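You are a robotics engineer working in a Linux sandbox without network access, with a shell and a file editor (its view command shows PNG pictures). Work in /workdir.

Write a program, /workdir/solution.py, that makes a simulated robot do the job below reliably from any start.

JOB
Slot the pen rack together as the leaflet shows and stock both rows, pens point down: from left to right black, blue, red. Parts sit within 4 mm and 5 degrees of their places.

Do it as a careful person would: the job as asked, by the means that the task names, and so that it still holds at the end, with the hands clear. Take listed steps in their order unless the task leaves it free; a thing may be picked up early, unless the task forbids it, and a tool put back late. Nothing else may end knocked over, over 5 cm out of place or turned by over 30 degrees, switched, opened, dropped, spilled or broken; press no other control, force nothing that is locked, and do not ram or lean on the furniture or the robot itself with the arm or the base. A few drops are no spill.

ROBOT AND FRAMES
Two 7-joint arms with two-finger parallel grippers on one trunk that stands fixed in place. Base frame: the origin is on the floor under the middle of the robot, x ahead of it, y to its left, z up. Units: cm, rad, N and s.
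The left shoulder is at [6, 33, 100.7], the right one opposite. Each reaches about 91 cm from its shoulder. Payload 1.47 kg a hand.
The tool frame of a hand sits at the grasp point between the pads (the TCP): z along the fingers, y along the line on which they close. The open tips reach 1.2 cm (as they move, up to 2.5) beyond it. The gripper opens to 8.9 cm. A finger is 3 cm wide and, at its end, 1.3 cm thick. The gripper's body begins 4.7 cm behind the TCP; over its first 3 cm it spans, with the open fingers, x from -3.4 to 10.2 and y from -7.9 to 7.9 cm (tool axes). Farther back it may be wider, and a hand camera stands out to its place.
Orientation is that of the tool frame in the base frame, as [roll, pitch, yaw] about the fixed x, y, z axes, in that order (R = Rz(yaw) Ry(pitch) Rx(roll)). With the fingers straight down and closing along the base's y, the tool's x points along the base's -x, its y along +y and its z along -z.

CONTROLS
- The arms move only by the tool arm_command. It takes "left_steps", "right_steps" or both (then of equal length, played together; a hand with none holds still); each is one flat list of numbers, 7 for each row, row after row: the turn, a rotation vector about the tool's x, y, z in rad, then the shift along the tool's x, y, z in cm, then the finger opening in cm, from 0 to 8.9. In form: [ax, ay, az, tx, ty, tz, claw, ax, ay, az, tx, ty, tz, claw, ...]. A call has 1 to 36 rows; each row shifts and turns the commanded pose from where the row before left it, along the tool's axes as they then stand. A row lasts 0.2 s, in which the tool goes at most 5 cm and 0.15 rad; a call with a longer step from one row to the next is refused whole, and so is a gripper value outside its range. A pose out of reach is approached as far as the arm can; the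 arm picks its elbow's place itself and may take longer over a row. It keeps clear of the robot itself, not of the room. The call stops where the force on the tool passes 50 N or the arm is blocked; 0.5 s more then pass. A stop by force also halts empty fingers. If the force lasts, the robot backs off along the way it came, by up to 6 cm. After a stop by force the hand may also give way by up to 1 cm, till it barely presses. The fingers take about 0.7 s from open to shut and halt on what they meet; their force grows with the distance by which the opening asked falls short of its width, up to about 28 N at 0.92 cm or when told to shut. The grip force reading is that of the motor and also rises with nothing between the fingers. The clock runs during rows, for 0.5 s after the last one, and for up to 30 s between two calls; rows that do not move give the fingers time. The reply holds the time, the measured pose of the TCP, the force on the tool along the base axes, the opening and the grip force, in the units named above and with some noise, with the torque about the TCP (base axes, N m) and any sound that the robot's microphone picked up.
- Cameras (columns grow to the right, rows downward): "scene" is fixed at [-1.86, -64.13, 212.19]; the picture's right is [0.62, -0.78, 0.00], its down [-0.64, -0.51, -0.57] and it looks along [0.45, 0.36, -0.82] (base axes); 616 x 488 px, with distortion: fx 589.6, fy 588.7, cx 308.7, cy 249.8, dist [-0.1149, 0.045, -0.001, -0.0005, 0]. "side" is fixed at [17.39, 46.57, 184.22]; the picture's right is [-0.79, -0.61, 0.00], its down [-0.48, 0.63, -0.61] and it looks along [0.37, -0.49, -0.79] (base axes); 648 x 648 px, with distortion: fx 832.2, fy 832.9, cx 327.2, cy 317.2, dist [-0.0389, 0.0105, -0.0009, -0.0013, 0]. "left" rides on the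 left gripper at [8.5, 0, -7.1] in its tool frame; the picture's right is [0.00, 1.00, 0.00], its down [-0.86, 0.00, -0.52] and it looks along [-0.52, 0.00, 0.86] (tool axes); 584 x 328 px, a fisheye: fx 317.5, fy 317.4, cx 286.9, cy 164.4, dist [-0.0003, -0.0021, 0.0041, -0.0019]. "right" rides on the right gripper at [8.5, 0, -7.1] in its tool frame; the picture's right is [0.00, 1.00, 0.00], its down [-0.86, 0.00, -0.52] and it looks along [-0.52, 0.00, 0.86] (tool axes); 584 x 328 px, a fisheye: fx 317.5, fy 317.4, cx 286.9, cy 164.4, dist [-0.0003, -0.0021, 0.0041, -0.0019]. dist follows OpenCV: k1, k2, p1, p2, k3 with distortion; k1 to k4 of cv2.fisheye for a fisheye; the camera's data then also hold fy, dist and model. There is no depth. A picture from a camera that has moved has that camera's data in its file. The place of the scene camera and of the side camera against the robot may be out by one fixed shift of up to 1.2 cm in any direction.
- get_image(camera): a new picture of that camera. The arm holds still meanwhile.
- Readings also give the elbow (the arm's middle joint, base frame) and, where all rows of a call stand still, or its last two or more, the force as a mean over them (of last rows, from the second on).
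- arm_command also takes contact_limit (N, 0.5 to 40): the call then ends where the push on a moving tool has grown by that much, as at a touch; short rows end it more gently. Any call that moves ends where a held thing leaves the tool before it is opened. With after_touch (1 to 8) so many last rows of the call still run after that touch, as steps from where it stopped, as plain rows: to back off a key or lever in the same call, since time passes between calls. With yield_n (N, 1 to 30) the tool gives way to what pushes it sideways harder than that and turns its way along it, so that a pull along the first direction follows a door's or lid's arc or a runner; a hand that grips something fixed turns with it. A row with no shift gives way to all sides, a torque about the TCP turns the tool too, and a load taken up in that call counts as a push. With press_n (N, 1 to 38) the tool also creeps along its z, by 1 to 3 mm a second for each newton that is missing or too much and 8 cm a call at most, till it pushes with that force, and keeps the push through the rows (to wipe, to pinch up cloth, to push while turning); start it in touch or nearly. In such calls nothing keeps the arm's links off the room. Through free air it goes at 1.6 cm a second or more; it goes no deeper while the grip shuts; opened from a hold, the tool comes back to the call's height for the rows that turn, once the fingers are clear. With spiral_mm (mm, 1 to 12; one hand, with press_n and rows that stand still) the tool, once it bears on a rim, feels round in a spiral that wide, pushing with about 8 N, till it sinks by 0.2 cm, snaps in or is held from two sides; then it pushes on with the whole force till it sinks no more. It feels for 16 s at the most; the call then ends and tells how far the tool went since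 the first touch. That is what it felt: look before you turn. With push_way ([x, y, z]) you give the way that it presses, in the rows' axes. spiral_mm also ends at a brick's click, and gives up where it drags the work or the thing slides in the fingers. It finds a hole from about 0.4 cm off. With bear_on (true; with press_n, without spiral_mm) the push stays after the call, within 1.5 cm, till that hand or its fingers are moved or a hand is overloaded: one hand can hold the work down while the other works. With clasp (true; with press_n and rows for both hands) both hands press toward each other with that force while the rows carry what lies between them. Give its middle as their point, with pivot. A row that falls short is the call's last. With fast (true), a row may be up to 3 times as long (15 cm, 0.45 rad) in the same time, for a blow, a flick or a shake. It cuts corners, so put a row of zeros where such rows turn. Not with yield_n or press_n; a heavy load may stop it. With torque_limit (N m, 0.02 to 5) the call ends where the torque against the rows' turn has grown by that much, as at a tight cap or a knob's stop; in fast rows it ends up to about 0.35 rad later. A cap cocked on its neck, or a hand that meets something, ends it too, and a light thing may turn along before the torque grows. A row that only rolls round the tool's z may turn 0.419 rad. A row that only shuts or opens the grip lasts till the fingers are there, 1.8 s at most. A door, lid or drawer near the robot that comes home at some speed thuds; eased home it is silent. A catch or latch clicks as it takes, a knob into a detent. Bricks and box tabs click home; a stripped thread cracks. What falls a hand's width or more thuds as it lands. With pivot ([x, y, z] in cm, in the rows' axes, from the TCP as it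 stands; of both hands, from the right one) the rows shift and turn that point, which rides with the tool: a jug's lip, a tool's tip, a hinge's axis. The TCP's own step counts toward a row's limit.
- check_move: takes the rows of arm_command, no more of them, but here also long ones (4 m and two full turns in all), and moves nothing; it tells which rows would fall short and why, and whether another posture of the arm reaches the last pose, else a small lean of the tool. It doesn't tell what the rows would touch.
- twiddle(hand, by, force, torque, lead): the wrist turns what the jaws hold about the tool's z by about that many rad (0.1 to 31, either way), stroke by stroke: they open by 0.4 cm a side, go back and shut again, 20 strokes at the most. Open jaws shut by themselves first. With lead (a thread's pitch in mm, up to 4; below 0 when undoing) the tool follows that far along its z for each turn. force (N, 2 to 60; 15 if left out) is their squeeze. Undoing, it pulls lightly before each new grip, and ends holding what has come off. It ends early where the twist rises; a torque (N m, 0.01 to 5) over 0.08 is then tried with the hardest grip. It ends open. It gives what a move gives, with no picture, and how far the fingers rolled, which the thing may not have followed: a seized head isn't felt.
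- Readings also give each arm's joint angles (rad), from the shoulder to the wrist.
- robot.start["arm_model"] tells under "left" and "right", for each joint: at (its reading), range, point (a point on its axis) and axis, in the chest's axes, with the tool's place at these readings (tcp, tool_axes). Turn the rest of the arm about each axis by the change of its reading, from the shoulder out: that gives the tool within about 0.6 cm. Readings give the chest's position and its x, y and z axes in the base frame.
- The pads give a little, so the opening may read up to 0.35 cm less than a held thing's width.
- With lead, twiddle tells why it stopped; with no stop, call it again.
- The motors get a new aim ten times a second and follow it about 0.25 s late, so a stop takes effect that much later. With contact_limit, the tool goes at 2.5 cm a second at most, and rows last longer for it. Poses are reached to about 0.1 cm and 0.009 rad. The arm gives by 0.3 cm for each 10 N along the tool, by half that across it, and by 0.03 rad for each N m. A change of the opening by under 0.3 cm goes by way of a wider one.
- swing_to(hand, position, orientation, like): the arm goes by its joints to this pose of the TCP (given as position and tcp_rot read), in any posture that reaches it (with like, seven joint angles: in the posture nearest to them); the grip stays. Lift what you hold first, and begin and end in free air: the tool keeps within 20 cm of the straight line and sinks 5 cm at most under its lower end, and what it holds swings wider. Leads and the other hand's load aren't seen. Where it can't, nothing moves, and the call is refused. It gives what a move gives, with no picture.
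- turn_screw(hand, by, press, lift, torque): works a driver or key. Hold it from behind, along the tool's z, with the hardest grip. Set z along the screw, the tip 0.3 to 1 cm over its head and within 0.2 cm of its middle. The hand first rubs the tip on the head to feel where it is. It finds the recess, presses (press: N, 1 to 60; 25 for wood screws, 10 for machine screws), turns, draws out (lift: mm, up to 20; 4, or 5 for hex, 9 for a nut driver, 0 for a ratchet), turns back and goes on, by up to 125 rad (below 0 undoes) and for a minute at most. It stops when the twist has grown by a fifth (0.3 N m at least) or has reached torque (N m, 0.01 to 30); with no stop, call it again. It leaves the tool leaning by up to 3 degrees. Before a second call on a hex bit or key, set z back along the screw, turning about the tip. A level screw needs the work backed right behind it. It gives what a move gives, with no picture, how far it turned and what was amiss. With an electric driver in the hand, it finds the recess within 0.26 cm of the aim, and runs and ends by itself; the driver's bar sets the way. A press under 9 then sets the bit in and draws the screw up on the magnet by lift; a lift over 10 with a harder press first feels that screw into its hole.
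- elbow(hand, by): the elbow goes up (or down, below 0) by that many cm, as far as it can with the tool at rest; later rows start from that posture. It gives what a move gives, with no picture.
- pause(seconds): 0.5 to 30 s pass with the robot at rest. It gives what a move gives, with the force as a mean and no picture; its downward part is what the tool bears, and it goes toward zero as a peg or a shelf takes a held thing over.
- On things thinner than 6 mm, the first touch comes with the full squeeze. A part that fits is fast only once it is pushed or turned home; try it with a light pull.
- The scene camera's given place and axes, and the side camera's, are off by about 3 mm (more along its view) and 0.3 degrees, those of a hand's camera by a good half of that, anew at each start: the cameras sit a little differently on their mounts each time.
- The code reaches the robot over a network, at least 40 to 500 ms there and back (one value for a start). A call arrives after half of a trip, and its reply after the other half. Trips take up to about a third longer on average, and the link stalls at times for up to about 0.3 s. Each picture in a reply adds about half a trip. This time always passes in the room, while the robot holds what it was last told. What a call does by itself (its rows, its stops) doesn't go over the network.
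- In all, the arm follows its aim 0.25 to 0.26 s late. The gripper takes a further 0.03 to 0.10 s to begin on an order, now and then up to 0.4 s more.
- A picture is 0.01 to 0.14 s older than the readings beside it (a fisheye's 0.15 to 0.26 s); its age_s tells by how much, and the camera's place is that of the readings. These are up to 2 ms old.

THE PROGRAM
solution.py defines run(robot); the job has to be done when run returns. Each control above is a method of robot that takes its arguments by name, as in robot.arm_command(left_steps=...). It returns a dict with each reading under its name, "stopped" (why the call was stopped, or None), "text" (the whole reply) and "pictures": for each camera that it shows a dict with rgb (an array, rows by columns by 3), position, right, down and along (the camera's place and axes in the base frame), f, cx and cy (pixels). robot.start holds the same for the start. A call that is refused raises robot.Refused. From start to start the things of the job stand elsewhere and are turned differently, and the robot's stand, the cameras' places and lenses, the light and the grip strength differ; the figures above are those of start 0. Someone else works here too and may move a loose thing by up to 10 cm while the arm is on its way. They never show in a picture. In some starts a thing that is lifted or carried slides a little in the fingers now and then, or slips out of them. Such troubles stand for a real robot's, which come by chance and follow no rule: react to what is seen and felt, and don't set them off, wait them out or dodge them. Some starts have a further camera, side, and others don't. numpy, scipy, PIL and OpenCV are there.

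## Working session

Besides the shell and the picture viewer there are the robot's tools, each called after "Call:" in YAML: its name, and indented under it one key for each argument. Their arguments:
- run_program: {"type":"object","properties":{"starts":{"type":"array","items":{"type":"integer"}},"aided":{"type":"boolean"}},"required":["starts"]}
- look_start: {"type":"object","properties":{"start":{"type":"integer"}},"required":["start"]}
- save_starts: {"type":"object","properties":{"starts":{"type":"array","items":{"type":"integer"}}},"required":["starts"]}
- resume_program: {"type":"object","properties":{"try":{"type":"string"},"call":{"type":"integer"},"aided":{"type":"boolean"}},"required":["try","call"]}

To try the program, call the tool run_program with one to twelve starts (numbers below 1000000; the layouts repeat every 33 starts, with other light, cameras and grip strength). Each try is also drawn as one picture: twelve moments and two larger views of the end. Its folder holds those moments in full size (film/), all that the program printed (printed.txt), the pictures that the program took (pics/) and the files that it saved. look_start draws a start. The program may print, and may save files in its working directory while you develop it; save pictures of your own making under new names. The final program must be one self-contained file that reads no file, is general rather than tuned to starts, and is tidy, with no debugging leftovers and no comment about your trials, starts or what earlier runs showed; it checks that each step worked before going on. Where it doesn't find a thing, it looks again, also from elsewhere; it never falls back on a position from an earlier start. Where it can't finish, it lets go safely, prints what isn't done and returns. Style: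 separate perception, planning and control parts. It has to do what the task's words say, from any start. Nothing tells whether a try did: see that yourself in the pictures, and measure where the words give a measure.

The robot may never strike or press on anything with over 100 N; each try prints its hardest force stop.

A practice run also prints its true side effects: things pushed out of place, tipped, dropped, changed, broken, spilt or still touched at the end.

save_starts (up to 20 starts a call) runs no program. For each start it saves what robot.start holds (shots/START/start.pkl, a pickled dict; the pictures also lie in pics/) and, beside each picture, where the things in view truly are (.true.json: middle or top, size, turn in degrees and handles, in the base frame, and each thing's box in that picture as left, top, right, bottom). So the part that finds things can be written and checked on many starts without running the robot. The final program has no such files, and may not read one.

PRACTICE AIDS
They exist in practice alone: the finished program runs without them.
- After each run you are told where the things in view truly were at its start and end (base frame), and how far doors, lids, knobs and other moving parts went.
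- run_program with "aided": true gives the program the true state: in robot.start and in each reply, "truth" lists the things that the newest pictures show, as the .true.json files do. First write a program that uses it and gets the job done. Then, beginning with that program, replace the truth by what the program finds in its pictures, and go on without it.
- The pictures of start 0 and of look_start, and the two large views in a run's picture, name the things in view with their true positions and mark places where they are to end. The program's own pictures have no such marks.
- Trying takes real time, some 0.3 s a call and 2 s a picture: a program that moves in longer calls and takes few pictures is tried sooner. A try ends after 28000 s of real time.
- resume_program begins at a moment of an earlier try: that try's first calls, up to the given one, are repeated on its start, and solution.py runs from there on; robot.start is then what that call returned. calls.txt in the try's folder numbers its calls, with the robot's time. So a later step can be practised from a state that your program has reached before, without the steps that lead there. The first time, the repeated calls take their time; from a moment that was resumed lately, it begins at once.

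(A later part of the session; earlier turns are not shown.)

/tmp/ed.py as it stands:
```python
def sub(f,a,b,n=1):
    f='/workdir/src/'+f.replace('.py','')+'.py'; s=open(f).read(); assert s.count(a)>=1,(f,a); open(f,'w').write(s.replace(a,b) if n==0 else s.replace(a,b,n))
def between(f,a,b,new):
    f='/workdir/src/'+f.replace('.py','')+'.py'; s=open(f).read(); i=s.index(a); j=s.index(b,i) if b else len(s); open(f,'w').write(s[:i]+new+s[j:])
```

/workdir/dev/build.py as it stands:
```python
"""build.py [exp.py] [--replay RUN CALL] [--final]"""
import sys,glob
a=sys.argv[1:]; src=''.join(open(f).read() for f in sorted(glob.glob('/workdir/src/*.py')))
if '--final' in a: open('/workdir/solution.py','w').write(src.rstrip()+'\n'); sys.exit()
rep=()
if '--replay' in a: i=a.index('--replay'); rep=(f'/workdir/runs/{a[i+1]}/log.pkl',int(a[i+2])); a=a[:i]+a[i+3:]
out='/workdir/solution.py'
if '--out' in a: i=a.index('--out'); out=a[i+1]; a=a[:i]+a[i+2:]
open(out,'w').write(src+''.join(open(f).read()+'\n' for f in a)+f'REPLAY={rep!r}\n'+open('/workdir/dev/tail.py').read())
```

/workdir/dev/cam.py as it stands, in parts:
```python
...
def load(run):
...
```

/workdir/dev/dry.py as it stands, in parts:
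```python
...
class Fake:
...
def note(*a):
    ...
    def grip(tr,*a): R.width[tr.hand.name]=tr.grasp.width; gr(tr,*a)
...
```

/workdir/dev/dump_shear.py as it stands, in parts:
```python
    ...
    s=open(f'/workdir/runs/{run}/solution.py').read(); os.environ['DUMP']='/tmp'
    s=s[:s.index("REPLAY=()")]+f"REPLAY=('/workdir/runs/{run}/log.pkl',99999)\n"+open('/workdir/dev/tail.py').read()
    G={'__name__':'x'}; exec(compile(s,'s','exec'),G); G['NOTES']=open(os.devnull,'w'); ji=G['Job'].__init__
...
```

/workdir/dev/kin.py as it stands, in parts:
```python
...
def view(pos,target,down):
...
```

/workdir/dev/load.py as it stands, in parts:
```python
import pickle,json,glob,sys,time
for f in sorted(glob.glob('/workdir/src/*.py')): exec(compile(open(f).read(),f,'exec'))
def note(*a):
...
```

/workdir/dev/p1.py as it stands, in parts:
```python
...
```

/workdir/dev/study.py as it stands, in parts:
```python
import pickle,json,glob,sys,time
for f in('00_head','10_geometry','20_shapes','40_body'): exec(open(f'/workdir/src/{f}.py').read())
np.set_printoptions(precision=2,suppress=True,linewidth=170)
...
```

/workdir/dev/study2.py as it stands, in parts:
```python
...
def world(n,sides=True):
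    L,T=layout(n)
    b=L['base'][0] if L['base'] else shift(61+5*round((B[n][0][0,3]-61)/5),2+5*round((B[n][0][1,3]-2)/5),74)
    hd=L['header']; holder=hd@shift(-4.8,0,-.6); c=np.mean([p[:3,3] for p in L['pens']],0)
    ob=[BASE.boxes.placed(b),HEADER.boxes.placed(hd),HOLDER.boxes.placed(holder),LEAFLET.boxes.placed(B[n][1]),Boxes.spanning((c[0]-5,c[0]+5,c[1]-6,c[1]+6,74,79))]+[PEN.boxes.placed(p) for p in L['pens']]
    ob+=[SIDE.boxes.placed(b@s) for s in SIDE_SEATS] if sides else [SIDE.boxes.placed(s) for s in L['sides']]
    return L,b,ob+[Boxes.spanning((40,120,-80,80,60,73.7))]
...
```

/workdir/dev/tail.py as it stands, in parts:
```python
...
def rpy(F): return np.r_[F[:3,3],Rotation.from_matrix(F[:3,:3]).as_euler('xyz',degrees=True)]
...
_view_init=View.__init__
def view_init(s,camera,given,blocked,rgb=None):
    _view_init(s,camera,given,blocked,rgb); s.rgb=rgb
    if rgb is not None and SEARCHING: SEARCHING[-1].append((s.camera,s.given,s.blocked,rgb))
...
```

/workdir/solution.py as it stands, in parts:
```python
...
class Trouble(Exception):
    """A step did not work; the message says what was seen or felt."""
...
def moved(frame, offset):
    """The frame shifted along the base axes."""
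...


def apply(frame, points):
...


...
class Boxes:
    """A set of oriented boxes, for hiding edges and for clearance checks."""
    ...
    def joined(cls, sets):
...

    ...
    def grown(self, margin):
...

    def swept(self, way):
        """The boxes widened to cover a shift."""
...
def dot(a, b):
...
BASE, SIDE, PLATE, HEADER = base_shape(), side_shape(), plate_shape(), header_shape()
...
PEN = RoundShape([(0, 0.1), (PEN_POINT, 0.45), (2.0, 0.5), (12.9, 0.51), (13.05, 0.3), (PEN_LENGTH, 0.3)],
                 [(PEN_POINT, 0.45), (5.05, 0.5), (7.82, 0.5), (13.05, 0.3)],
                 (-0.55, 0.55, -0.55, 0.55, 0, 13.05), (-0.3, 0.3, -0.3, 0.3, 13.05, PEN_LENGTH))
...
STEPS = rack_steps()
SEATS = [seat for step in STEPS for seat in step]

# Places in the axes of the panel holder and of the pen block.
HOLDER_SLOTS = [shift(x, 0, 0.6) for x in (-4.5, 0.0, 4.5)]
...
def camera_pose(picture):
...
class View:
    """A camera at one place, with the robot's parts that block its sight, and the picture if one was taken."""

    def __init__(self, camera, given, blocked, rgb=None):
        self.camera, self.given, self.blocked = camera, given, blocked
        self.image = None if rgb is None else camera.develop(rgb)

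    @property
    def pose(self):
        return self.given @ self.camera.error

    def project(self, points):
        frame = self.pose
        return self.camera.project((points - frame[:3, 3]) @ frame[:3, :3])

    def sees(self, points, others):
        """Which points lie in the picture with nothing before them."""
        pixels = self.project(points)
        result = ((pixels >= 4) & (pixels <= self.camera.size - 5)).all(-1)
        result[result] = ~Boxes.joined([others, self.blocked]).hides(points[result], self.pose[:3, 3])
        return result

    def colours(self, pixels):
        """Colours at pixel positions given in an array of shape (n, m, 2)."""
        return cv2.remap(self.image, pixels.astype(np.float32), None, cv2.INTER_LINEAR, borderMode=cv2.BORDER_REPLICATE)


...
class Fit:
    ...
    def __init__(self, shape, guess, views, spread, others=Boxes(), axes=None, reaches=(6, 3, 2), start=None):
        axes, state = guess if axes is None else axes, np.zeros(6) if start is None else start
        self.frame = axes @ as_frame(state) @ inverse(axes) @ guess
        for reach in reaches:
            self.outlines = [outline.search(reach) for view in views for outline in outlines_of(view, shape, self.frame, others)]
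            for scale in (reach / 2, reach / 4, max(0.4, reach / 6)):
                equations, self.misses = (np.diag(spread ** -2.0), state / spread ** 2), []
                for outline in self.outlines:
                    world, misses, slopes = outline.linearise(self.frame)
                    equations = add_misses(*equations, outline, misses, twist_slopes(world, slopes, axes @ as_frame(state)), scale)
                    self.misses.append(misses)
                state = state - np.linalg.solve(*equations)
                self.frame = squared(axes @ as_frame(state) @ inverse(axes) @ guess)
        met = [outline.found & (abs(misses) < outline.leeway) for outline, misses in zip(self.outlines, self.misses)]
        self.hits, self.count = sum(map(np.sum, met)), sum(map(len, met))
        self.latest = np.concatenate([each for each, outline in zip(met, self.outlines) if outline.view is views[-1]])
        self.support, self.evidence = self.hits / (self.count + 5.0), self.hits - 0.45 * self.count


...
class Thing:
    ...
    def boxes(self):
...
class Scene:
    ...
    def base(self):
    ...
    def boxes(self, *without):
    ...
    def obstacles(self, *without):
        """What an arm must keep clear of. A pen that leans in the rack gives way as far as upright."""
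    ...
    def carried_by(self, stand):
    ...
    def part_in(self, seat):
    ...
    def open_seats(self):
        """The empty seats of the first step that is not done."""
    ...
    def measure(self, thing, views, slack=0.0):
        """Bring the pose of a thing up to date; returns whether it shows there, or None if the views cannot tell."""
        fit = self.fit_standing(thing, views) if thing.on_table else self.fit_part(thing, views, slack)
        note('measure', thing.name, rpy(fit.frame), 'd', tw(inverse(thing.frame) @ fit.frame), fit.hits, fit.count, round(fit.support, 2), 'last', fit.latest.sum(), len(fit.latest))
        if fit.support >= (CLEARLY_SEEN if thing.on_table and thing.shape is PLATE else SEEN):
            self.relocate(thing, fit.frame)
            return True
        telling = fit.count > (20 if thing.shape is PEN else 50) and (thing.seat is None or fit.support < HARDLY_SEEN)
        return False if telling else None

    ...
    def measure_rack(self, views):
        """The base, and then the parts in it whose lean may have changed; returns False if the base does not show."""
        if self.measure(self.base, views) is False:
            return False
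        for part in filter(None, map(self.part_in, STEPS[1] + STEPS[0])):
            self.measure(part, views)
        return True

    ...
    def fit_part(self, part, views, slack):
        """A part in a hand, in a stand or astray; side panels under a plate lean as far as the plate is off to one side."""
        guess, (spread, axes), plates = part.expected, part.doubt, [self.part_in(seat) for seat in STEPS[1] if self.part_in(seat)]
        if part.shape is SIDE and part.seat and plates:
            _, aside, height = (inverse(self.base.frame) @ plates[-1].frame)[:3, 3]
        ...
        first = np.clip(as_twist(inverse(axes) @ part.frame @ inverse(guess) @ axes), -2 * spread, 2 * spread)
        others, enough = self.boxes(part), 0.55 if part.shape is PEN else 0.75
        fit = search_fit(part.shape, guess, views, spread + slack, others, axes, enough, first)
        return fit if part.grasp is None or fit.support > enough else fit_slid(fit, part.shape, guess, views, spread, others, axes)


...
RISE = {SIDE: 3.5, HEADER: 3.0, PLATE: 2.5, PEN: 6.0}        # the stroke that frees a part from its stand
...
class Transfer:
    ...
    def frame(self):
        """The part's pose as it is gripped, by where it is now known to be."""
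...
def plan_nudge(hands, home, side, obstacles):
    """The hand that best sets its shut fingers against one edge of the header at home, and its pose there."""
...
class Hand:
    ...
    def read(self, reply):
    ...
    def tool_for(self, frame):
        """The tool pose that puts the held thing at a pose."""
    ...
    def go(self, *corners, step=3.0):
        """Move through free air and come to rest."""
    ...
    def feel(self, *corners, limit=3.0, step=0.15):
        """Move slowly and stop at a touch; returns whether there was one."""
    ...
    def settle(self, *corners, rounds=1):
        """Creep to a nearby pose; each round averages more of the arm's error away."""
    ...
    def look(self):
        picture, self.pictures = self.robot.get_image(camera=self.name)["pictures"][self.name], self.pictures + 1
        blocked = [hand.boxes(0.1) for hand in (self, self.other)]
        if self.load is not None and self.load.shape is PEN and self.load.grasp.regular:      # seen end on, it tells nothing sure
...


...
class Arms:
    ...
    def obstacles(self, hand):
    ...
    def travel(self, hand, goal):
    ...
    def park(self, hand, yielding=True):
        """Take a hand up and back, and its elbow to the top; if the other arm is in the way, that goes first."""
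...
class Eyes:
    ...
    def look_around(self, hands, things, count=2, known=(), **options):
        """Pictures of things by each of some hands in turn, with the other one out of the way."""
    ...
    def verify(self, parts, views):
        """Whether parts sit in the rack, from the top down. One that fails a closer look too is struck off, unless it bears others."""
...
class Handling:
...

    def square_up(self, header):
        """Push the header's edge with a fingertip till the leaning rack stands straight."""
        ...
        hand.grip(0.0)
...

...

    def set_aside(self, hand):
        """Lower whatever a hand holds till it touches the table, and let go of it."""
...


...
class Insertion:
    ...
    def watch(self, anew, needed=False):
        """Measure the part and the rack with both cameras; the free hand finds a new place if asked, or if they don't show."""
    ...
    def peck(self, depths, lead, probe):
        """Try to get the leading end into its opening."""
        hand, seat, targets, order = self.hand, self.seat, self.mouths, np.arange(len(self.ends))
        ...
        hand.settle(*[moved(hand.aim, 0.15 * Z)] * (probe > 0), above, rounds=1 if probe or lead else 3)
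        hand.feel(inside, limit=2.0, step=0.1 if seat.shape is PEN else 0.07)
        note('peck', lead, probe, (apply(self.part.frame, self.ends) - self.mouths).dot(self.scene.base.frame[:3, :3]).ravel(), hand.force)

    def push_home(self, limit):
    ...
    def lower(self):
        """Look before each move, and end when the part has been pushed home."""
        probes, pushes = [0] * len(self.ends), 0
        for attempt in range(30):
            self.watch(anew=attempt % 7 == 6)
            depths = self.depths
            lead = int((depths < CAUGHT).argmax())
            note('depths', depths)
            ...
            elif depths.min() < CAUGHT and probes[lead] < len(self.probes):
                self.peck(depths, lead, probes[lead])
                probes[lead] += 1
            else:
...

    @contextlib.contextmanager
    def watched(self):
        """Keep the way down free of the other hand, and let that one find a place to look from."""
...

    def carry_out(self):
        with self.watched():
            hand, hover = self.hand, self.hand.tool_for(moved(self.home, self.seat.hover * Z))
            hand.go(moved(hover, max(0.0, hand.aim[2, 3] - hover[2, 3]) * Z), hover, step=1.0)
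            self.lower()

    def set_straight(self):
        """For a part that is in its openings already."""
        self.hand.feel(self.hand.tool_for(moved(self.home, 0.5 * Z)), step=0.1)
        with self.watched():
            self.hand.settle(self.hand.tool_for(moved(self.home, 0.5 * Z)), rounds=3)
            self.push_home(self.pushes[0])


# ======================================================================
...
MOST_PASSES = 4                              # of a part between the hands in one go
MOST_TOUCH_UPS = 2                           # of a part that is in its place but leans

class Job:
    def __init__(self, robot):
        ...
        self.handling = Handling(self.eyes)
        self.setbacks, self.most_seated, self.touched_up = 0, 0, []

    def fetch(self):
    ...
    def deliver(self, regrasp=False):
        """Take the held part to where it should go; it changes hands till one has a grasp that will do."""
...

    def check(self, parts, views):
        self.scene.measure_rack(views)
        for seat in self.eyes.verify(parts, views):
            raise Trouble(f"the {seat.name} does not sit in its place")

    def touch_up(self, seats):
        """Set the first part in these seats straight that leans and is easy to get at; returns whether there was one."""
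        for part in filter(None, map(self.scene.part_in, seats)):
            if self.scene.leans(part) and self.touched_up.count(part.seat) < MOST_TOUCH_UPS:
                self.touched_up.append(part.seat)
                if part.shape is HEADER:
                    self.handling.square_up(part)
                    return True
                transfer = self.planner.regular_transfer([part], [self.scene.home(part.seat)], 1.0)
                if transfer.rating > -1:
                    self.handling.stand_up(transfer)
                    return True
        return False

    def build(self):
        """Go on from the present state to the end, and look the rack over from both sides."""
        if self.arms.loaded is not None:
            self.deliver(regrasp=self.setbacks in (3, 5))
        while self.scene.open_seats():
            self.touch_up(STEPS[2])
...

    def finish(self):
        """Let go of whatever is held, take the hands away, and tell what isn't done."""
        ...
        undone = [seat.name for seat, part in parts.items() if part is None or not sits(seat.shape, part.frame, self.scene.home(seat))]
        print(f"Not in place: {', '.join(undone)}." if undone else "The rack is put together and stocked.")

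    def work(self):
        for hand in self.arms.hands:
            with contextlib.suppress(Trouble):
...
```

```bash
cd /workdir; cat src/10_geometry.py; cat dev/e_touch.py dev/e_rescue.py dev/endstate.py; ls runs
```

```text
# ======================================================================
# Geometry
# ======================================================================

X, Y, Z = np.eye(3)
RANDOM = np.random.default_rng(0)


def unit(v):
    v = np.asarray(v, float)
    return v / np.maximum(np.linalg.norm(v, axis=-1, keepdims=True), 1e-12)


def turn(vector):
    """Rotation matrix of a rotation vector."""
    angle = math.sqrt(vector[0] ** 2 + vector[1] ** 2 + vector[2] ** 2)
    if angle < 1e-12:
        return np.eye(3)
    x, y, z = vector[0] / angle, vector[1] / angle, vector[2] / angle
    k = np.array([[0, -z, y], [z, 0, -x], [-y, x, 0]])
    return np.eye(3) + math.sin(angle) * k + (1 - math.cos(angle)) * k @ k


def turn_vector(rotation):
    """Rotation vector of a rotation matrix."""
    skew = np.array([rotation[2, 1] - rotation[1, 2], rotation[0, 2] - rotation[2, 0],
                     rotation[1, 0] - rotation[0, 1]]) / 2
    sine, cosine = math.sqrt(skew @ skew), (np.trace(rotation) - 1) / 2
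    if cosine < -0.99:
        return Rotation.from_matrix(rotation).as_rotvec()
    return skew if sine < 1e-9 else skew * math.atan2(sine, cosine) / sine


def pose(rotation=None, position=(0, 0, 0)):
    result = np.eye(4)
    if rotation is not None:
        result[:3, :3] = rotation
    result[:3, 3] = position
    return result


def shift(x=0.0, y=0.0, z=0.0):
    return pose(None, (x, y, z))


def spin(axis, degrees):
    return pose(turn(np.asarray(axis, float) * math.radians(degrees)))


def inverse(frame):
    return pose(frame[:3, :3].T, -frame[:3, :3].T @ frame[:3, 3])


def squared(frame):
    """The frame with its rounding errors taken out."""
    left, _, right = np.linalg.svd(frame[:3, :3])
    return pose(left @ right, frame[:3, 3])


def moved(frame, offset):
    """The frame shifted along the base axes."""
    return pose(frame[:3, :3], frame[:3, 3] + offset)


def apply(frame, points):
    return np.asarray(points, float) @ frame[:3, :3].T + frame[:3, 3]


def as_frame(twist):
    """Small motion [shift, rotation vector] as a frame."""
    return pose(turn(twist[3:]), twist[:3])


def as_twist(frame):
    return np.concatenate([frame[:3, 3], turn_vector(frame[:3, :3])])


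def line(a, b, step, degrees):
    """Poses along the straight way from a to b, both included, at most a step and an angle apart."""
    twist = as_twist(inverse(a) @ b)
    count = max(1, math.ceil(max(np.linalg.norm(twist[:3]) / step, math.degrees(np.linalg.norm(twist[3:])) / degrees)))
    shares = np.linspace(0, 1, count + 1)[:, None]
    rotations = Rotation.from_rotvec(shares * twist[3:]).as_matrix()
    return a @ frames_from(rotations[..., 0], rotations[..., 2], shares * twist[:3])


def gap_between(a, b):
    """Distance in cm and angle in degrees between two poses."""
    twist = as_twist(inverse(a) @ b)
    return np.array([np.linalg.norm(twist[:3]), math.degrees(np.linalg.norm(twist[3:]))])


def angles_between(first, second):
    """Angles in degrees between each of a stack of poses and each of another."""
    return np.degrees(np.arccos(np.clip((np.einsum("aij,bij->ab", first[:, :3, :3], second[:, :3, :3]) - 1) / 2, -1, 1)))


def heading(vector):
    return math.degrees(math.atan2(vector[1], vector[0]))


def slant(vector):
    """Angle in degrees between a direction and straight up."""
    return math.degrees(math.acos(np.clip(unit(vector)[2], -1, 1)))


def wrap(degrees):
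    return (degrees + 180) % 360 - 180


def hand_pose(position, azimuth, tilt=0.0, roll=0.0):
    """Tool pose with the fingers down and the camera side toward the azimuth.

    Tilt swings the fingers toward the camera side, roll swings them along the closing line.
    """
    return shift(*position) @ spin(Z, azimuth) @ spin(X, 180) @ spin(Y, tilt) @ spin(X, roll)


class Boxes:
    """A set of oriented boxes, for hiding edges and for clearance checks."""

    def __init__(self, frames=(), halves=()):
        self.frames = np.reshape(np.array(frames, float), (-1, 4, 4))
        self.halves = np.reshape(np.array(halves, float), (-1, 3))

    @classmethod
    def spanning(cls, *spans):
        """Axis-aligned boxes, each given as (x0, x1, y0, y1, z0, z1)."""
        spans = np.reshape(np.array(spans, float), (-1, 3, 2))
        return cls([shift(*middle) for middle in spans.mean(2)], abs(spans[..., 1] - spans[..., 0]) / 2)

    @classmethod
    def joined(cls, sets):
        sets = [cls()] + list(sets)
        return cls(np.concatenate([s.frames for s in sets]), np.concatenate([s.halves for s in sets]))

    def placed(self, frame):
        return Boxes(frame @ self.frames, self.halves)

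    @property
    def middle(self):
        return np.average(self.frames[:, :3, 3], 0, self.halves.prod(1))

    @property
    def lowest(self):
        return (self.frames[:, 2, 3] - (abs(self.frames[:, 2, :3]) * self.halves).sum(1)).min()

    def local(self, points):
        """Points in each box's axes: boxes by points by 3."""
        return (points[None] - self.frames[:, None, :3, 3]) @ self.frames[:, :3, :3]

    def holds(self, points):
        """Which points lie in a box."""
        return (abs(self.local(points)) <= self.halves[:, None]).all(2).any(0)

    def hides(self, points, eye, slack=0.04):
        """Which points have a box between them and the eye."""
        if not len(self.frames) or not len(points):
            return np.zeros(len(points), bool)
        start, end = self.local(points), self.local(eye[None])
        halves = self.halves[:, None] - slack
        outside = (abs(end) > halves).any(2)
        way = end - start
        way[abs(way) < 1e-9] = 1e-9
        low, high = (-halves - start) / way, (halves - start) / way
        enter, leave = np.minimum(low, high).max(2), np.maximum(low, high).min(2)
        return ((enter < leave) & (leave > 0) & (enter < 1) & outside).any(0)

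    def distances(self, eye, rays):
        """How far each ray from the eye goes before it meets a box; boxes around the eye do not count."""
        result = np.full(rays.shape[:-1], np.inf)
        for frame, half, start in zip(self.frames, self.halves, self.local(eye[None])[:, 0]):
            near = rays @ (frame[:3, 3] - eye) > math.sqrt(start @ start - half @ half) if start @ start > half @ half else result > 0
            way = rays[near] @ frame[:3, :3] + 1e-12
            enter, leave = ((-half * np.sign(way) - start) / way).max(1), ((half * np.sign(way) - start) / way).min(1)
            result[near] = np.minimum(result[near], np.where((enter < leave) & (enter > 0), enter, np.inf))
        return result

    def grown(self, margin):
        return Boxes(self.frames, self.halves + margin)

    def swept(self, way):
        """The boxes widened to cover a shift."""
        frames = self.frames.copy()
        frames[:, :3, 3] += way / 2
        return Boxes(frames, self.halves + abs(way @ self.frames[:, :3, :3]) / 2)

    def gaps(self, frames, halves, cap=3.5):
        """For boxes given as frames (..., 4, 4) and halves (..., 3): the room to this set, up to cap."""
        shape = frames.shape[:-2]
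        frames, halves = frames.reshape(-1, 4, 4), np.broadcast_to(halves, shape + (3,)).reshape(-1, 3)
        result, back = np.full(len(frames), cap), self.frames[:, :3, :3].transpose(0, 2, 1)
        reach = np.linalg.norm(halves, axis=1) + cap
        for first in range(0, len(frames), 400):
            centres = back @ frames[first:first + 400, :3, 3].T - back @ self.frames[:, :3, 3:]
            excess = np.maximum(abs(centres) - self.halves[..., None], 0)
            mine, near = np.nonzero((excess * excess).sum(1) < reach[first:first + 400] ** 2)
            rotations = np.ascontiguousarray((back[mine] @ frames[first + near, :3, :3]).transpose(1, 2, 0))
            np.minimum.at(result, first + near, separation(rotations, centres[mine, :, near].T, self.halves[mine].T, halves[first + near].T))
        return result.reshape(shape)


def separation(r, t, a, b):
    """Widest gap along a separating axis between pairs of boxes; below 0 they overlap.

    The second box is turned by r and shifted by t against the first, a and b are their halves, and the last axis counts the pairs.
    """
    size, t, a, b = abs(r), np.ascontiguousarray(t)[:, None], np.ascontiguousarray(a)[:, None], np.ascontiguousarray(b)[None]
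    faces_a = abs(t) - a - (size * b).sum(1, keepdims=True)
    faces_b = abs((r * t).sum(0, keepdims=True)) - b - (size * a).sum(0, keepdims=True)
    i, j = [1, 2, 0], [2, 0, 1]
    edges = (abs(t[j] * r[i] - t[i] * r[j]) - a[i] * size[j] - a[j] * size[i]
             - b[:, i] * size[:, j] - b[:, j] * size[:, i] - 1e-4) / np.sqrt(1.0001 - r * r)
    return np.maximum(np.maximum(faces_a.max((0, 1)), faces_b.max((0, 1))), edges.max((0, 1)))


def frames_from(x_axes, z_axes, positions):
    """A stack of poses from stacks of axes and positions."""
    frames = np.zeros((len(positions), 4, 4))
    frames[:, :3] = np.stack([x_axes, np.cross(z_axes, x_axes), z_axes, positions], -1)
    frames[:, 3, 3] = 1
    return frames


def dot(a, b):
    return (a * b).sum(-1, keepdims=True)



def main_run(robot):
    import re
    J=Job(robot); S=J.scene; m=re.search(r'start(\d+)',os.getcwd()); n=int(m.group(1)) if m else int(abs(robot.start['left_position'][0])*100)
    note('variant',n%3)
    if n%3==1:
        leans=S.leans; S.leans=lambda p: (slant(p.frame[:3,2])>3.6 and p.seat not in J.touched_up) or leans(p) if p.shape is PEN else leans(p)
    if n%3==0:
        fill=J.fill; done=[]
        def fill2(hand,seat,goal):
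            fill(hand,seat,goal)
            if len(S.carried_by(S.base))==(8,11)[n%2] and not done:
                done.append(1); header=S.part_in(STEPS[2][0]); home=S.home(header.seat); side=(1,-1)[n//6%2]
                h,tool=plan_nudge(J.arms.hands,home,side,S.obstacles(header)); b=moved(tool,3*side*home[:3,1])
                J.arms.park(h.other); h.grip(0.); J.arms.travel(h,b); h.feel(moved(tool,-1.1*side*home[:3,1]),limit=1.5,step=.05); h.go(b,step=.5)
                S.measure_rack(J.eyes.look_around([h],[S.part_in(s) for s in STEPS[1]])); note('SHEARED',side,S.shear)
        J.fill=fill2
    J.work()

KINDS=[0,5,4,1,6,2,0,7,4,1,5,3]
def inject(J,hand,goal,seat,rnd):
    P=hand.through(J.arms.route(hand,J.arms.above(hand,hand.tool_for(moved(goal,seat.hover*Z)))),2.5)
    k=rnd.randrange(1,len(P)); w=hand.load.grasp.width
    hand.send(P[:k]); part=hand.let_go(); hand.opening=w+1.2; hand.send([P[k],P[k],P[k],P[k]])
    note('DROP',part.name,part.colour,k,len(P),rpy(part.frame),'lowest',round(part.boxes.lowest,1))
def main_run(robot):
    import random,re
    J=Job(robot); S=J.scene; seed=int(abs(robot.start['left_position'][0])*1000+abs(robot.start['right_position'][1])*77777); rnd=random.Random(seed)
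    m=re.search(r'start(\d+)',os.getcwd()); note('cwd',os.getcwd())
    seat=SEATS[KINDS[(int(m.group(1)) if m else seed)%12]]; print('testing',seat.name)
    for h in J.arms.hands: J.arms.wake(h)
    drops=fails=0
    while fails<4:
        try:
            for h in J.arms.hands: J.arms.withdraw(h)
            J.eyes.survey(fails>1)
            if J.arms.loaded is None:
                parts=S.loose(*seat.kind); odd=[p for p in parts if p.astray]
                if S.missing(*seat.kind): print('not found'); note('NOTFOUND'); break
                if drops>=2 and not odd: break
                tr=J.planner.any_transfer(odd or parts,[S.home(seat)],seat.hover)
                if tr.rating==-np.inf: print('no grasp',rpy(tr.part.frame)); note('NOGRASP'); break
                tr.hand.errand=seat; J.handling.pick(tr)
            for passes in range(5):
                hand=J.arms.loaded
                goal=best_goal(hand,[S.home(seat)],[0.],seat.hover,S.obstacles(hand.load)) if hand.load.grasp.regular else None
                if goal is not None: break
                J.handling.hand_over(hand,[S.home(seat)],seat.hover)
            else: print('passes'); break
            if drops:
                J.arms.park(hand.other); S.confirm(hand.load,[hand.look()]+J.eyes.inspect(hand.other,[hand.load],1,lowest=84)); print('recovered',passes,'passes',fails,'fails'); note('RECOVERED'); fails=0
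            if drops>=2: break
            J.arms.park(hand.other); inject(J,hand,goal,seat,rnd); drops+=1
        except Trouble as e: note('TROUBLE',e); print('T:',e); fails+=1
"""endstate.py RUNGLOB: last true offsets of the pens against their seats"""
import pickle,glob,sys,re,numpy as np,gc
A=[]
for d in sorted(sum((glob.glob('/workdir/runs/'+g) for g in sys.argv[1:]),[])):
    try: L=pickle.load(open(d+'/log.pkl','rb'))
    except Exception: continue
    b=None; P={}
    for n,k,o in L:
        if not o.get('pictures'): continue
        T=o.get('truth',[])
        b=next((t for t in T if t['name']=='pen rack base'),b)
        if b is None: continue
        a=np.radians(b['yaw']+90); R=np.array([[np.cos(a),-np.sin(a)],[np.sin(a),np.cos(a)]])
        for t in T:
            if t['name']!='click pen': continue
            p=(np.array(t['centre'][:2])-b['centre'][:2])@R
            for x,z in ((1.65,85.5),(-3.95,82.1)):
                for y in (3.6,0,-3.6):
                    if abs(t['centre'][2]-z)<.3 and np.hypot(p[0]-x,p[1]-y)<1.7: P[x,y]=(np.hypot(p[0]-x,p[1]-y),t['tilt'])
    if P: print(d.split('/')[-1],' '.join(f'{o:.2f}/{t}' for o,t in P.values())); A+=P.values()
    del L; gc.collect()
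A=np.array(A); print(len(A),'offset>0.4',(A[:,0]>.4).mean(),'tilt>5',(A[:,1]>5).mean(),np.percentile(A,[50,90,99],0))
003_start7
004_start1
005_start1
006_start1
007_start1
007_start4
008_start1
008_start13
008_start20
009_start0
009_start10
009_start11
009_start13
009_start16
009_start2
009_start20
009_start24
009_start29
009_start31
009_start4
009_start6
010_start1
010_start13
010_start20
011_start1
012_start1
012_start13
012_start2
013_start1
013_start13
013_start2
014_start1
015_start1
016_start1
017_start1
017_start13
017_start4
018_start5
019_start1
019_start13
019_start4
020_start12
020_start14
020_start15
020_start3
020_start8
020_start9
021_start1
021_start12
021_start13
021_start17
021_start18
021_start19
021_start2
021_start23
021_start26
021_start28
021_start5
021_start8
022_start1
022_start12
022_start13
022_start18
022_start19
022_start2
022_start23
022_start28
022_start5
022_start8
023_start33
023_start34
023_start35
023_start37
023_start38
023_start39
023_start40
023_start43
023_start44
023_start46
023_start49
023_start54
024_start0
024_start1
024_start2
024_start3
024_start4
024_start5
025_start21
025_start22
025_start25
025_start27
025_start30
025_start32
025_start36
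025_start41
025_start42
025_start45
025_start47
025_start48
026_start50
026_start51
026_start52
026_start53
026_start55
026_start56
026_start57
026_start58
026_start59
026_start60
026_start61
026_start62
027_start63
027_start64
027_start65
027_start66
027_start67
027_start68
027_start69
027_start70
027_start71
027_start72
h25_start21
h25_start22
h25_start25
h25_start27
h25_start30
h25_start32
h25_start36
h25_start41
h25_start42
h25_start45
h25_start47
h25_start48
```

```bash
cd /workdir; cat > /tmp/e1.py <<'EOF'
exec(open('/tmp/ed.py').read())
between('57_handle','    def square_up(self, header):','    def set_aside(self, hand):','''    def square_up(self):
        """Push the header's edge with a fingertip till the leaning rack stands straight."""
        home, side = self.scene.home(HEADER_SEAT), np.sign(self.scene.shear)
        hand, tool = plan_nudge(self.arms.hands, home, side, self.scene.obstacles(self.scene.part_in(HEADER_SEAT)))
        beside, near, goal = (moved(tool, far * side * home[:3, 1]) for far in (RISE[HEADER], 1.2, 0.08))
        note('SQUARE', hand.name, self.scene.shear, rpy(tool))
        for each in (hand.other, hand):
            self.arms.park(each)
        hand.grip(0.0)
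        self.arms.travel(hand, beside)
        hand.settle(near, rounds=3)
        hand.feel(goal, limit=2.0, step=0.1)
        hand.go(beside, step=0.5)

''')
between('57_handle','    @contextlib.contextmanager\n    def watched',None,'''    def carry_out(self):
        """The way down is kept free while the other hand finds a place to look from."""
        hand = self.hand
        hand.reserved = hand.boxes(0.5).swept((self.home - self.part.frame)[2, 3] * Z).grown(0.5)
        try:
            self.watch(anew=True, needed=True)
            hover = hand.tool_for(moved(self.home, self.seat.hover * Z))
            hand.go(moved(hover, max(0.0, hand.aim[2, 3] - hover[2, 3]) * Z), hover, step=1.0)
            self.lower()
        finally:
            hand.reserved = Boxes()


''')
sub('57_handle','''        """Try to get the leading end into its opening."""''','''        """Try to get the leading end into its opening; returns whether it went in untouched."""''')
sub('57_handle','''        hand.feel(inside, limit=2.0, step=0.1 if seat.shape is PEN else 0.07)
        note('peck', lead, probe, (apply(self.part.frame, self.ends) - self.mouths).dot(self.scene.base.frame[:3, :3]).ravel(), hand.force)
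''','''        touched = hand.feel(inside, limit=2.0, step=0.1 if seat.shape is PEN else 0.07)
        note('peck', lead, probe, (apply(self.part.frame, self.ends) - self.mouths).dot(self.scene.base.frame[:3, :3]).ravel(), hand.force)
        return not touched
''')
sub('57_handle','''        probes, pushes = [0] * len(self.ends), 0
        for attempt in range(30):
            self.watch(anew=attempt % 7 == 6)
            depths = self.depths
''','''        probes, pushes, sure = [0] * len(self.ends), 0, False
        for attempt in range(30):
            if not sure:
                self.watch(anew=attempt % 7 == 6)
            depths, sure = self.depths, False
''')
sub('57_handle','''                self.peck(depths, lead, probes[lead])
''','''                sure = self.peck(depths, lead, probes[lead]) and self.seat.shape is PEN
''')
sub('57_handle','"""Look before each move, and end when the part has been pushed home."""','"""Look before each move, unless a pen has just found its hole, and end when the part has been pushed home."""')
sub('20_shapes','SEATS = [seat for step in STEPS for seat in step]\n','SEATS = [seat for step in STEPS for seat in step]\nSIDE_SEATS, PLATE_SEATS, (HEADER_SEAT,) = STEPS[:3]\n')
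import re,glob
for f in glob.glob('/workdir/src/[3-6]*.py'):
    s=open(f).read(); s=s.replace('STEPS[2][0]','HEADER_SEAT').replace('STEPS[1]','PLATE_SEATS').replace('STEPS[0]','SIDE_SEATS'); open(f,'w').write(s)
sub('60_job','MOST_TOUCH_UPS = 2                           # of a part that is in its place but leans','MOST_NUDGES = 4                              # to set a leaning rack straight')
sub('60_job','self.setbacks, self.most_seated, self.touched_up = 0, 0, []','self.setbacks = self.most_seated = self.nudges = 0')
between('60_job','    def check(self, parts, views):','    def finish(self):','''    def check(self, parts, views):
        """See that the rack stands straight and that some parts sit in it."""
        self.scene.measure_rack(views)
        while self.scene.crooked and self.nudges < MOST_NUDGES:
            self.nudges += 1
            self.handling.square_up()
            views = self.eyes.look_around(self.arms.hands, [self.scene.top_plate, *parts])
            self.scene.measure_rack(views)
            note('SQUARED', self.scene.shear)
        for seat in self.eyes.verify(parts, views):
            raise Trouble(f"the {seat.name} does not sit in its place")

    def build(self):
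        """Go on from the present state to the end, and look the rack over from both sides."""
        if self.arms.loaded is not None:
            self.deliver(regrasp=self.setbacks in (3, 5))
        while self.scene.open_seats():
            self.fetch()
            self.deliver()
        parts = self.scene.carried_by(self.scene.base)
        note('AUDIT')
        self.check(parts, self.eyes.look_around(self.arms.hands, parts))

''')
sub('60_job','''        print(f"Not in place: {', '.join(undone)}." if undone else "The rack is put together and stocked.")
''','''        print(f"Not in place: {', '.join(undone)}." if undone else "The rack is put together and stocked.")
        if self.scene.crooked:
            print("The rack leans to one side.")
''')
sub('30_vision','''    """A camera at one place, with the robot's parts that block its sight, and the picture if one was taken."""

    def __init__(self, camera, given, blocked, rgb=None):
        self.camera, self.given, self.blocked = camera, given, blocked
''','''    """A camera at one place, the robot's parts that block its sight, the picture if one was taken, and a part that it cannot measure."""

    def __init__(self, camera, given, blocked, rgb=None, blind_to=None):
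        self.camera, self.given, self.blocked, self.blind_to = camera, given, blocked, blind_to
''')
sub('30_vision','''        self.latest = np.concatenate([each for each, outline in zip(met, self.outlines) if outline.view is views[-1]])
''','')
sub('38_scene',", 'last', fit.latest.sum(), len(fit.latest))",")")
sub('38_scene','''        others, enough = self.boxes(part), 0.55 if part.shape is PEN else 0.75
''','''        others, enough = self.boxes(part), 0.55 if part.shape is PEN else 0.75
        views = [view for view in views if view.blind_to is not part]
''')
between('50_control','        blocked = [hand.boxes(0.1) for hand in (self, self.other)]',None,'''        end_on = self.load if self.load is not None and self.load.shape is PEN and self.load.grasp.regular else None
        blocked = [hand.boxes(0.1) for hand in (self, self.other)] + ([] if end_on is None else [end_on.boxes.grown(0.2)])
        return View(self.camera, moved(camera_pose(picture), self.camera_offset), Boxes.joined(blocked), picture["rgb"], end_on)


''')
EOF
python3 /tmp/e1.py; sed -i 's/def view_init(s,camera,given,blocked,rgb=None):/def view_init(s,camera,given,blocked,rgb=None,blind_to=None):/; s/_view_init(s,camera,given,blocked,rgb); s.rgb/_view_init(s,camera,given,blocked,rgb,blind_to); s.rgb/' dev/tail.py
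python3 dev/build.py; python3 -m pyflakes solution.py 2>/dev/null | head; grep -n "leans\|touch_up\|stand_up\|STEPS\[" src/*.py; cat dev/dry.py | head -60
```

```text
src/20_shapes.py:235:SIDE_SEATS, PLATE_SEATS, (HEADER_SEAT,) = STEPS[:3]
src/35_find.py:24:LEANING = {SIDE: np.eye(6)[3], HEADER: np.eye(6)[4]}             # the turn by which a panel leans in its slot
src/38_scene.py:56:        if self.seat is not None and self.shape is PEN:      # it leans into a corner of its hole
src/38_scene.py:91:        """What an arm must keep clear of. A pen that leans in the rack gives way as far as upright."""
src/38_scene.py:150:        """Whether the rack leans so far that its header is out of place."""
src/38_scene.py:154:        """The pose that a part should have in the rack as that leans."""
src/46_grasp.py:101:    """Grasps for a part that lies or leans where it fell."""
src/60_job.py:90:            print("The rack leans to one side.")
"""Offline dry run of the whole job with an ideal robot and ideal sight: dry.py [layouts]"""
_n=__name__; __name__='x'
exec(open('/workdir/dev/p1.py').read())
import traceback,copy
START=pickle.load(open('/workdir/runs/013_start1/log.pkl','rb'))[0][2]
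class Fake:
    Refused=type('Refused',(Exception,),{})
    def __init__(s): s.start=START; s.T={h:toolof(START,h) for h in SH}; s.gap={h:8.9 for h in SH}; s.t=0; s.width={}; s.pics=0; s.calls=0
    def reply(s):
        o={'stopped':None,'text':''}; s.calls+=1
        for h,T in s.T.items():
            P=Posture(SH[h],T[None]); e=(3*P.frames[0,-1,:3,3]-SH[h])/2
            o.update({h+'_position':T[:3,3],h+'_tcp_rot':Rotation.from_matrix(T[:3,:3]).as_euler('xyz'),h+'_finger_gap':s.gap[h],h+'_contact_force':np.zeros(3),h+'_joint angles':np.zeros(7),h+'_elbow':e})
        return o
    def arm_command(s,**k):
        for h in SH:
            for r in np.reshape(k.get(h+'_steps',[]),(-1,7)):
                assert np.linalg.norm(r[:3])<=.15 and np.linalg.norm(r[3:6])<=5
                s.T[h]=s.T[h]@pose(turn(r[:3]),r[3:6]); s.gap[h]=r[6] or s.width[h]; s.t+=max(.2,np.linalg.norm(r[3:6])/2.5*('contact_limit' in k))
        s.t+=.8; return s.reply()
    def swing_to(s,hand,position,orientation,like): s.T[hand]=pose(Rotation.from_euler('xyz',orientation).as_matrix(),position); s.t+=3; return s.reply()
    def check_move(s,**k): return {'text':''}
    def pause(s,**k): return s.reply()
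    def get_image(s,camera):
        C=s.T[camera]@CAMERA; s.pics+=1
        return {'pictures':{camera:dict(START['pictures'][camera],position=C[:3,3],right=C[:3,0],down=C[:3,1],along=C[:3,2])}}
LOG=[]
def note(*a):
    if a[0]=='pick': LOG.append(f'{a[1][:2]}:{a[2][0]}{a[3]:.1f}'+'*'*(not a[6]))
    if a[0]=='HANDOVER': LOG.append('>')
    if a[0]=='TROUBLE': LOG.append('TROUBLE '+str(a[1])[:50]+' @'+' '.join(f.name for f in traceback.extract_tb(a[1].__traceback__)[2:]))
    if a[0]=='laid': LOG.append(str(a[1][[0,1,5]].round()))
    if globals().get('DEBUG'): _print(*a)
_print=print
def setup(n):
    R=Fake(); J=Job(R); S=scene_of(n,J.scene); LOG.clear()
    for h in J.arms.hands: h.camera_offset=0
    S.measure=lambda *a,**k:True; S.measure_rack=lambda *a:True; S.survey=lambda *a,**k:None; J.eyes.acquainted=True; S.furniture=furniture(*S.base.frame[:2,3]); globals()['pen_colour']=lambda *a:None; globals()['PATIENCE']=3
    rest=S.loose(PLATE)[0].frame.copy(); rest[:3,3]=np.mean([p.frame[:3,3] for p in S.loose(PLATE)],0); rest[2,3]=74
    g=plan_grid(74.2); table=(g[...,0]>S.base.frame[0,3]-13.5)&(g[...,1]>S.base.frame[1,3]-43)&(g[...,1]<58); S.inland=CELL*distance_transform_edt(table)
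    def maps(views,colour,height,others):
        F=np.array([shift(*p) for p in g.reshape(-1,3)])
        return None,(Boxes.joined([others,Boxes([rest],[(5.6,5.7,1)])]).gaps(F,np.zeros(3),1.0).reshape(g.shape[:2])>.5)&table
    globals()['plan_maps']=maps
    def home(part,v): part.frame=part.expected; return True
    S.is_home=home; J.eyes.search=lambda *a:False
    gr=J.handling.grip
    def grip(tr,*a): R.width[tr.hand.name]=tr.grasp.width; gr(tr,*a)
    J.handling.grip=grip; globals()['print']=lambda *a,**k:LOG.append(a[0]) if a[0].startswith('Not') else None
    return R,J,S
def dry(n):
    R,J,S=setup(n); t=time.process_time(); r='ok'
    try: J.work()
    except Exception as e: r=repr(e)+' '+' '.join(f'{f.name}:{f.lineno}' for f in traceback.extract_tb(e.__traceback__)[2:])
    return f'{n:2d} {r} sim {R.t:.0f} cpu {time.process_time()-t:.0f} pics {R.pics} calls {R.calls} '+' '.join(LOG)
if _n=='__main__':
    import multiprocessing as mp; dry.__module__='__main__'; N=[int(a) for a in sys.argv[1:]] or range(33); DEBUG=False
    with mp.get_context('fork').Pool(2) as P:
        for s in P.imap(dry,N): _print(s,flush=True)
```

```bash
cd /workdir; cat > dev/build.py <<'EOF'
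"""build.py [exp.py] [--replay RUN CALL] [--out path] [--final]"""
import sys,glob,ast,re
a=sys.argv[1:]; src=''.join(open(f).read().rstrip('\n')+'\n\n\n' for f in sorted(glob.glob('/workdir/src/*.py')))
out='/workdir/solution.py'
if '--out' in a: i=a.index('--out'); out=a[i+1]; a=a[:i]+a[i+2:]
if '--final' in a:
    lines=src.split('\n'); drop=set()
    for n in ast.walk(ast.parse(src)):
        if isinstance(n,ast.Expr) and isinstance(n.value,ast.Call) and getattr(n.value.func,'id','')=='note': drop|=set(range(n.lineno-1,n.end_lineno))
    src='\n'.join(l for i,l in enumerate(lines) if i not in drop).rstrip()+'\n'
    tree=ast.parse(src); assert 'note(' not in src
    words=re.findall(r'[A-Za-z_]\w*',re.sub(r'""".*?"""|#[^\n]*','',src,flags=re.S))
    import collections; count=collections.Counter(words)
    print('used once:',[w for w in {n.name for n in ast.walk(tree) if isinstance(n,(ast.FunctionDef,ast.ClassDef))}|{n.id for n in ast.walk(tree) if isinstance(n,ast.Name) and isinstance(n.ctx,ast.Store)}|{n.attr for n in ast.walk(tree) if isinstance(n,ast.Attribute) and isinstance(n.ctx,ast.Store)} if count[w]==1 and not w.startswith('_')])
    for f in ast.walk(tree):
        if isinstance(f,ast.FunctionDef):
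            st={n.id for n in ast.walk(f) if isinstance(n,ast.Name) and isinstance(n.ctx,ast.Store)}|{x.arg for x in f.args.args}; ld={n.id for n in ast.walk(f) if isinstance(n,ast.Name) and isinstance(n.ctx,ast.Load)}
            if st-ld-{'_','self','cls'}: print('unused in',f.name,st-ld-{'_','self'})
    open(out,'w').write(src); print(len(src.split('\n')),'lines, longest',max(map(len,src.split('\n')))); sys.exit()
rep=()
if '--replay' in a: i=a.index('--replay'); rep=(f'/workdir/runs/{a[i+1]}/log.pkl',int(a[i+2])); a=a[:i]+a[i+3:]
open(out,'w').write(src+''.join(open(f).read()+'\n' for f in a)+f'REPLAY={rep!r}\n'+open('/workdir/dev/tail.py').read())
EOF
python3 dev/build.py --final --out /tmp/final.py; python3 dev/build.py; OMP_NUM_THREADS=1 timeout 500 python3 dev/dry.py 3 7
```

```text
used once: ['run', 'wrap', 'force', 'slant']
2731 lines, longest 151
 3 ok sim 666 cpu 61 pics 131 calls 252 si:l0.4 si:l0.0 ho:r1.1 ho:r1.1 he:l1.5 pe:r0.8 pe:r0.6 pe:l0.7 pe:r1.0 pe:r1.1 pe:r1.2
 7 ok sim 678 cpu 65 pics 136 calls 264 ho:r0.8 [ 67. -34.  60.] si:l0.5 si:l0.1 ho:r1.0 ho:r1.1 he:l0.7 pe:r0.8 pe:r0.7 pe:r0.8 pe:r0.7 pe:r0.8 pe:r1.2
```

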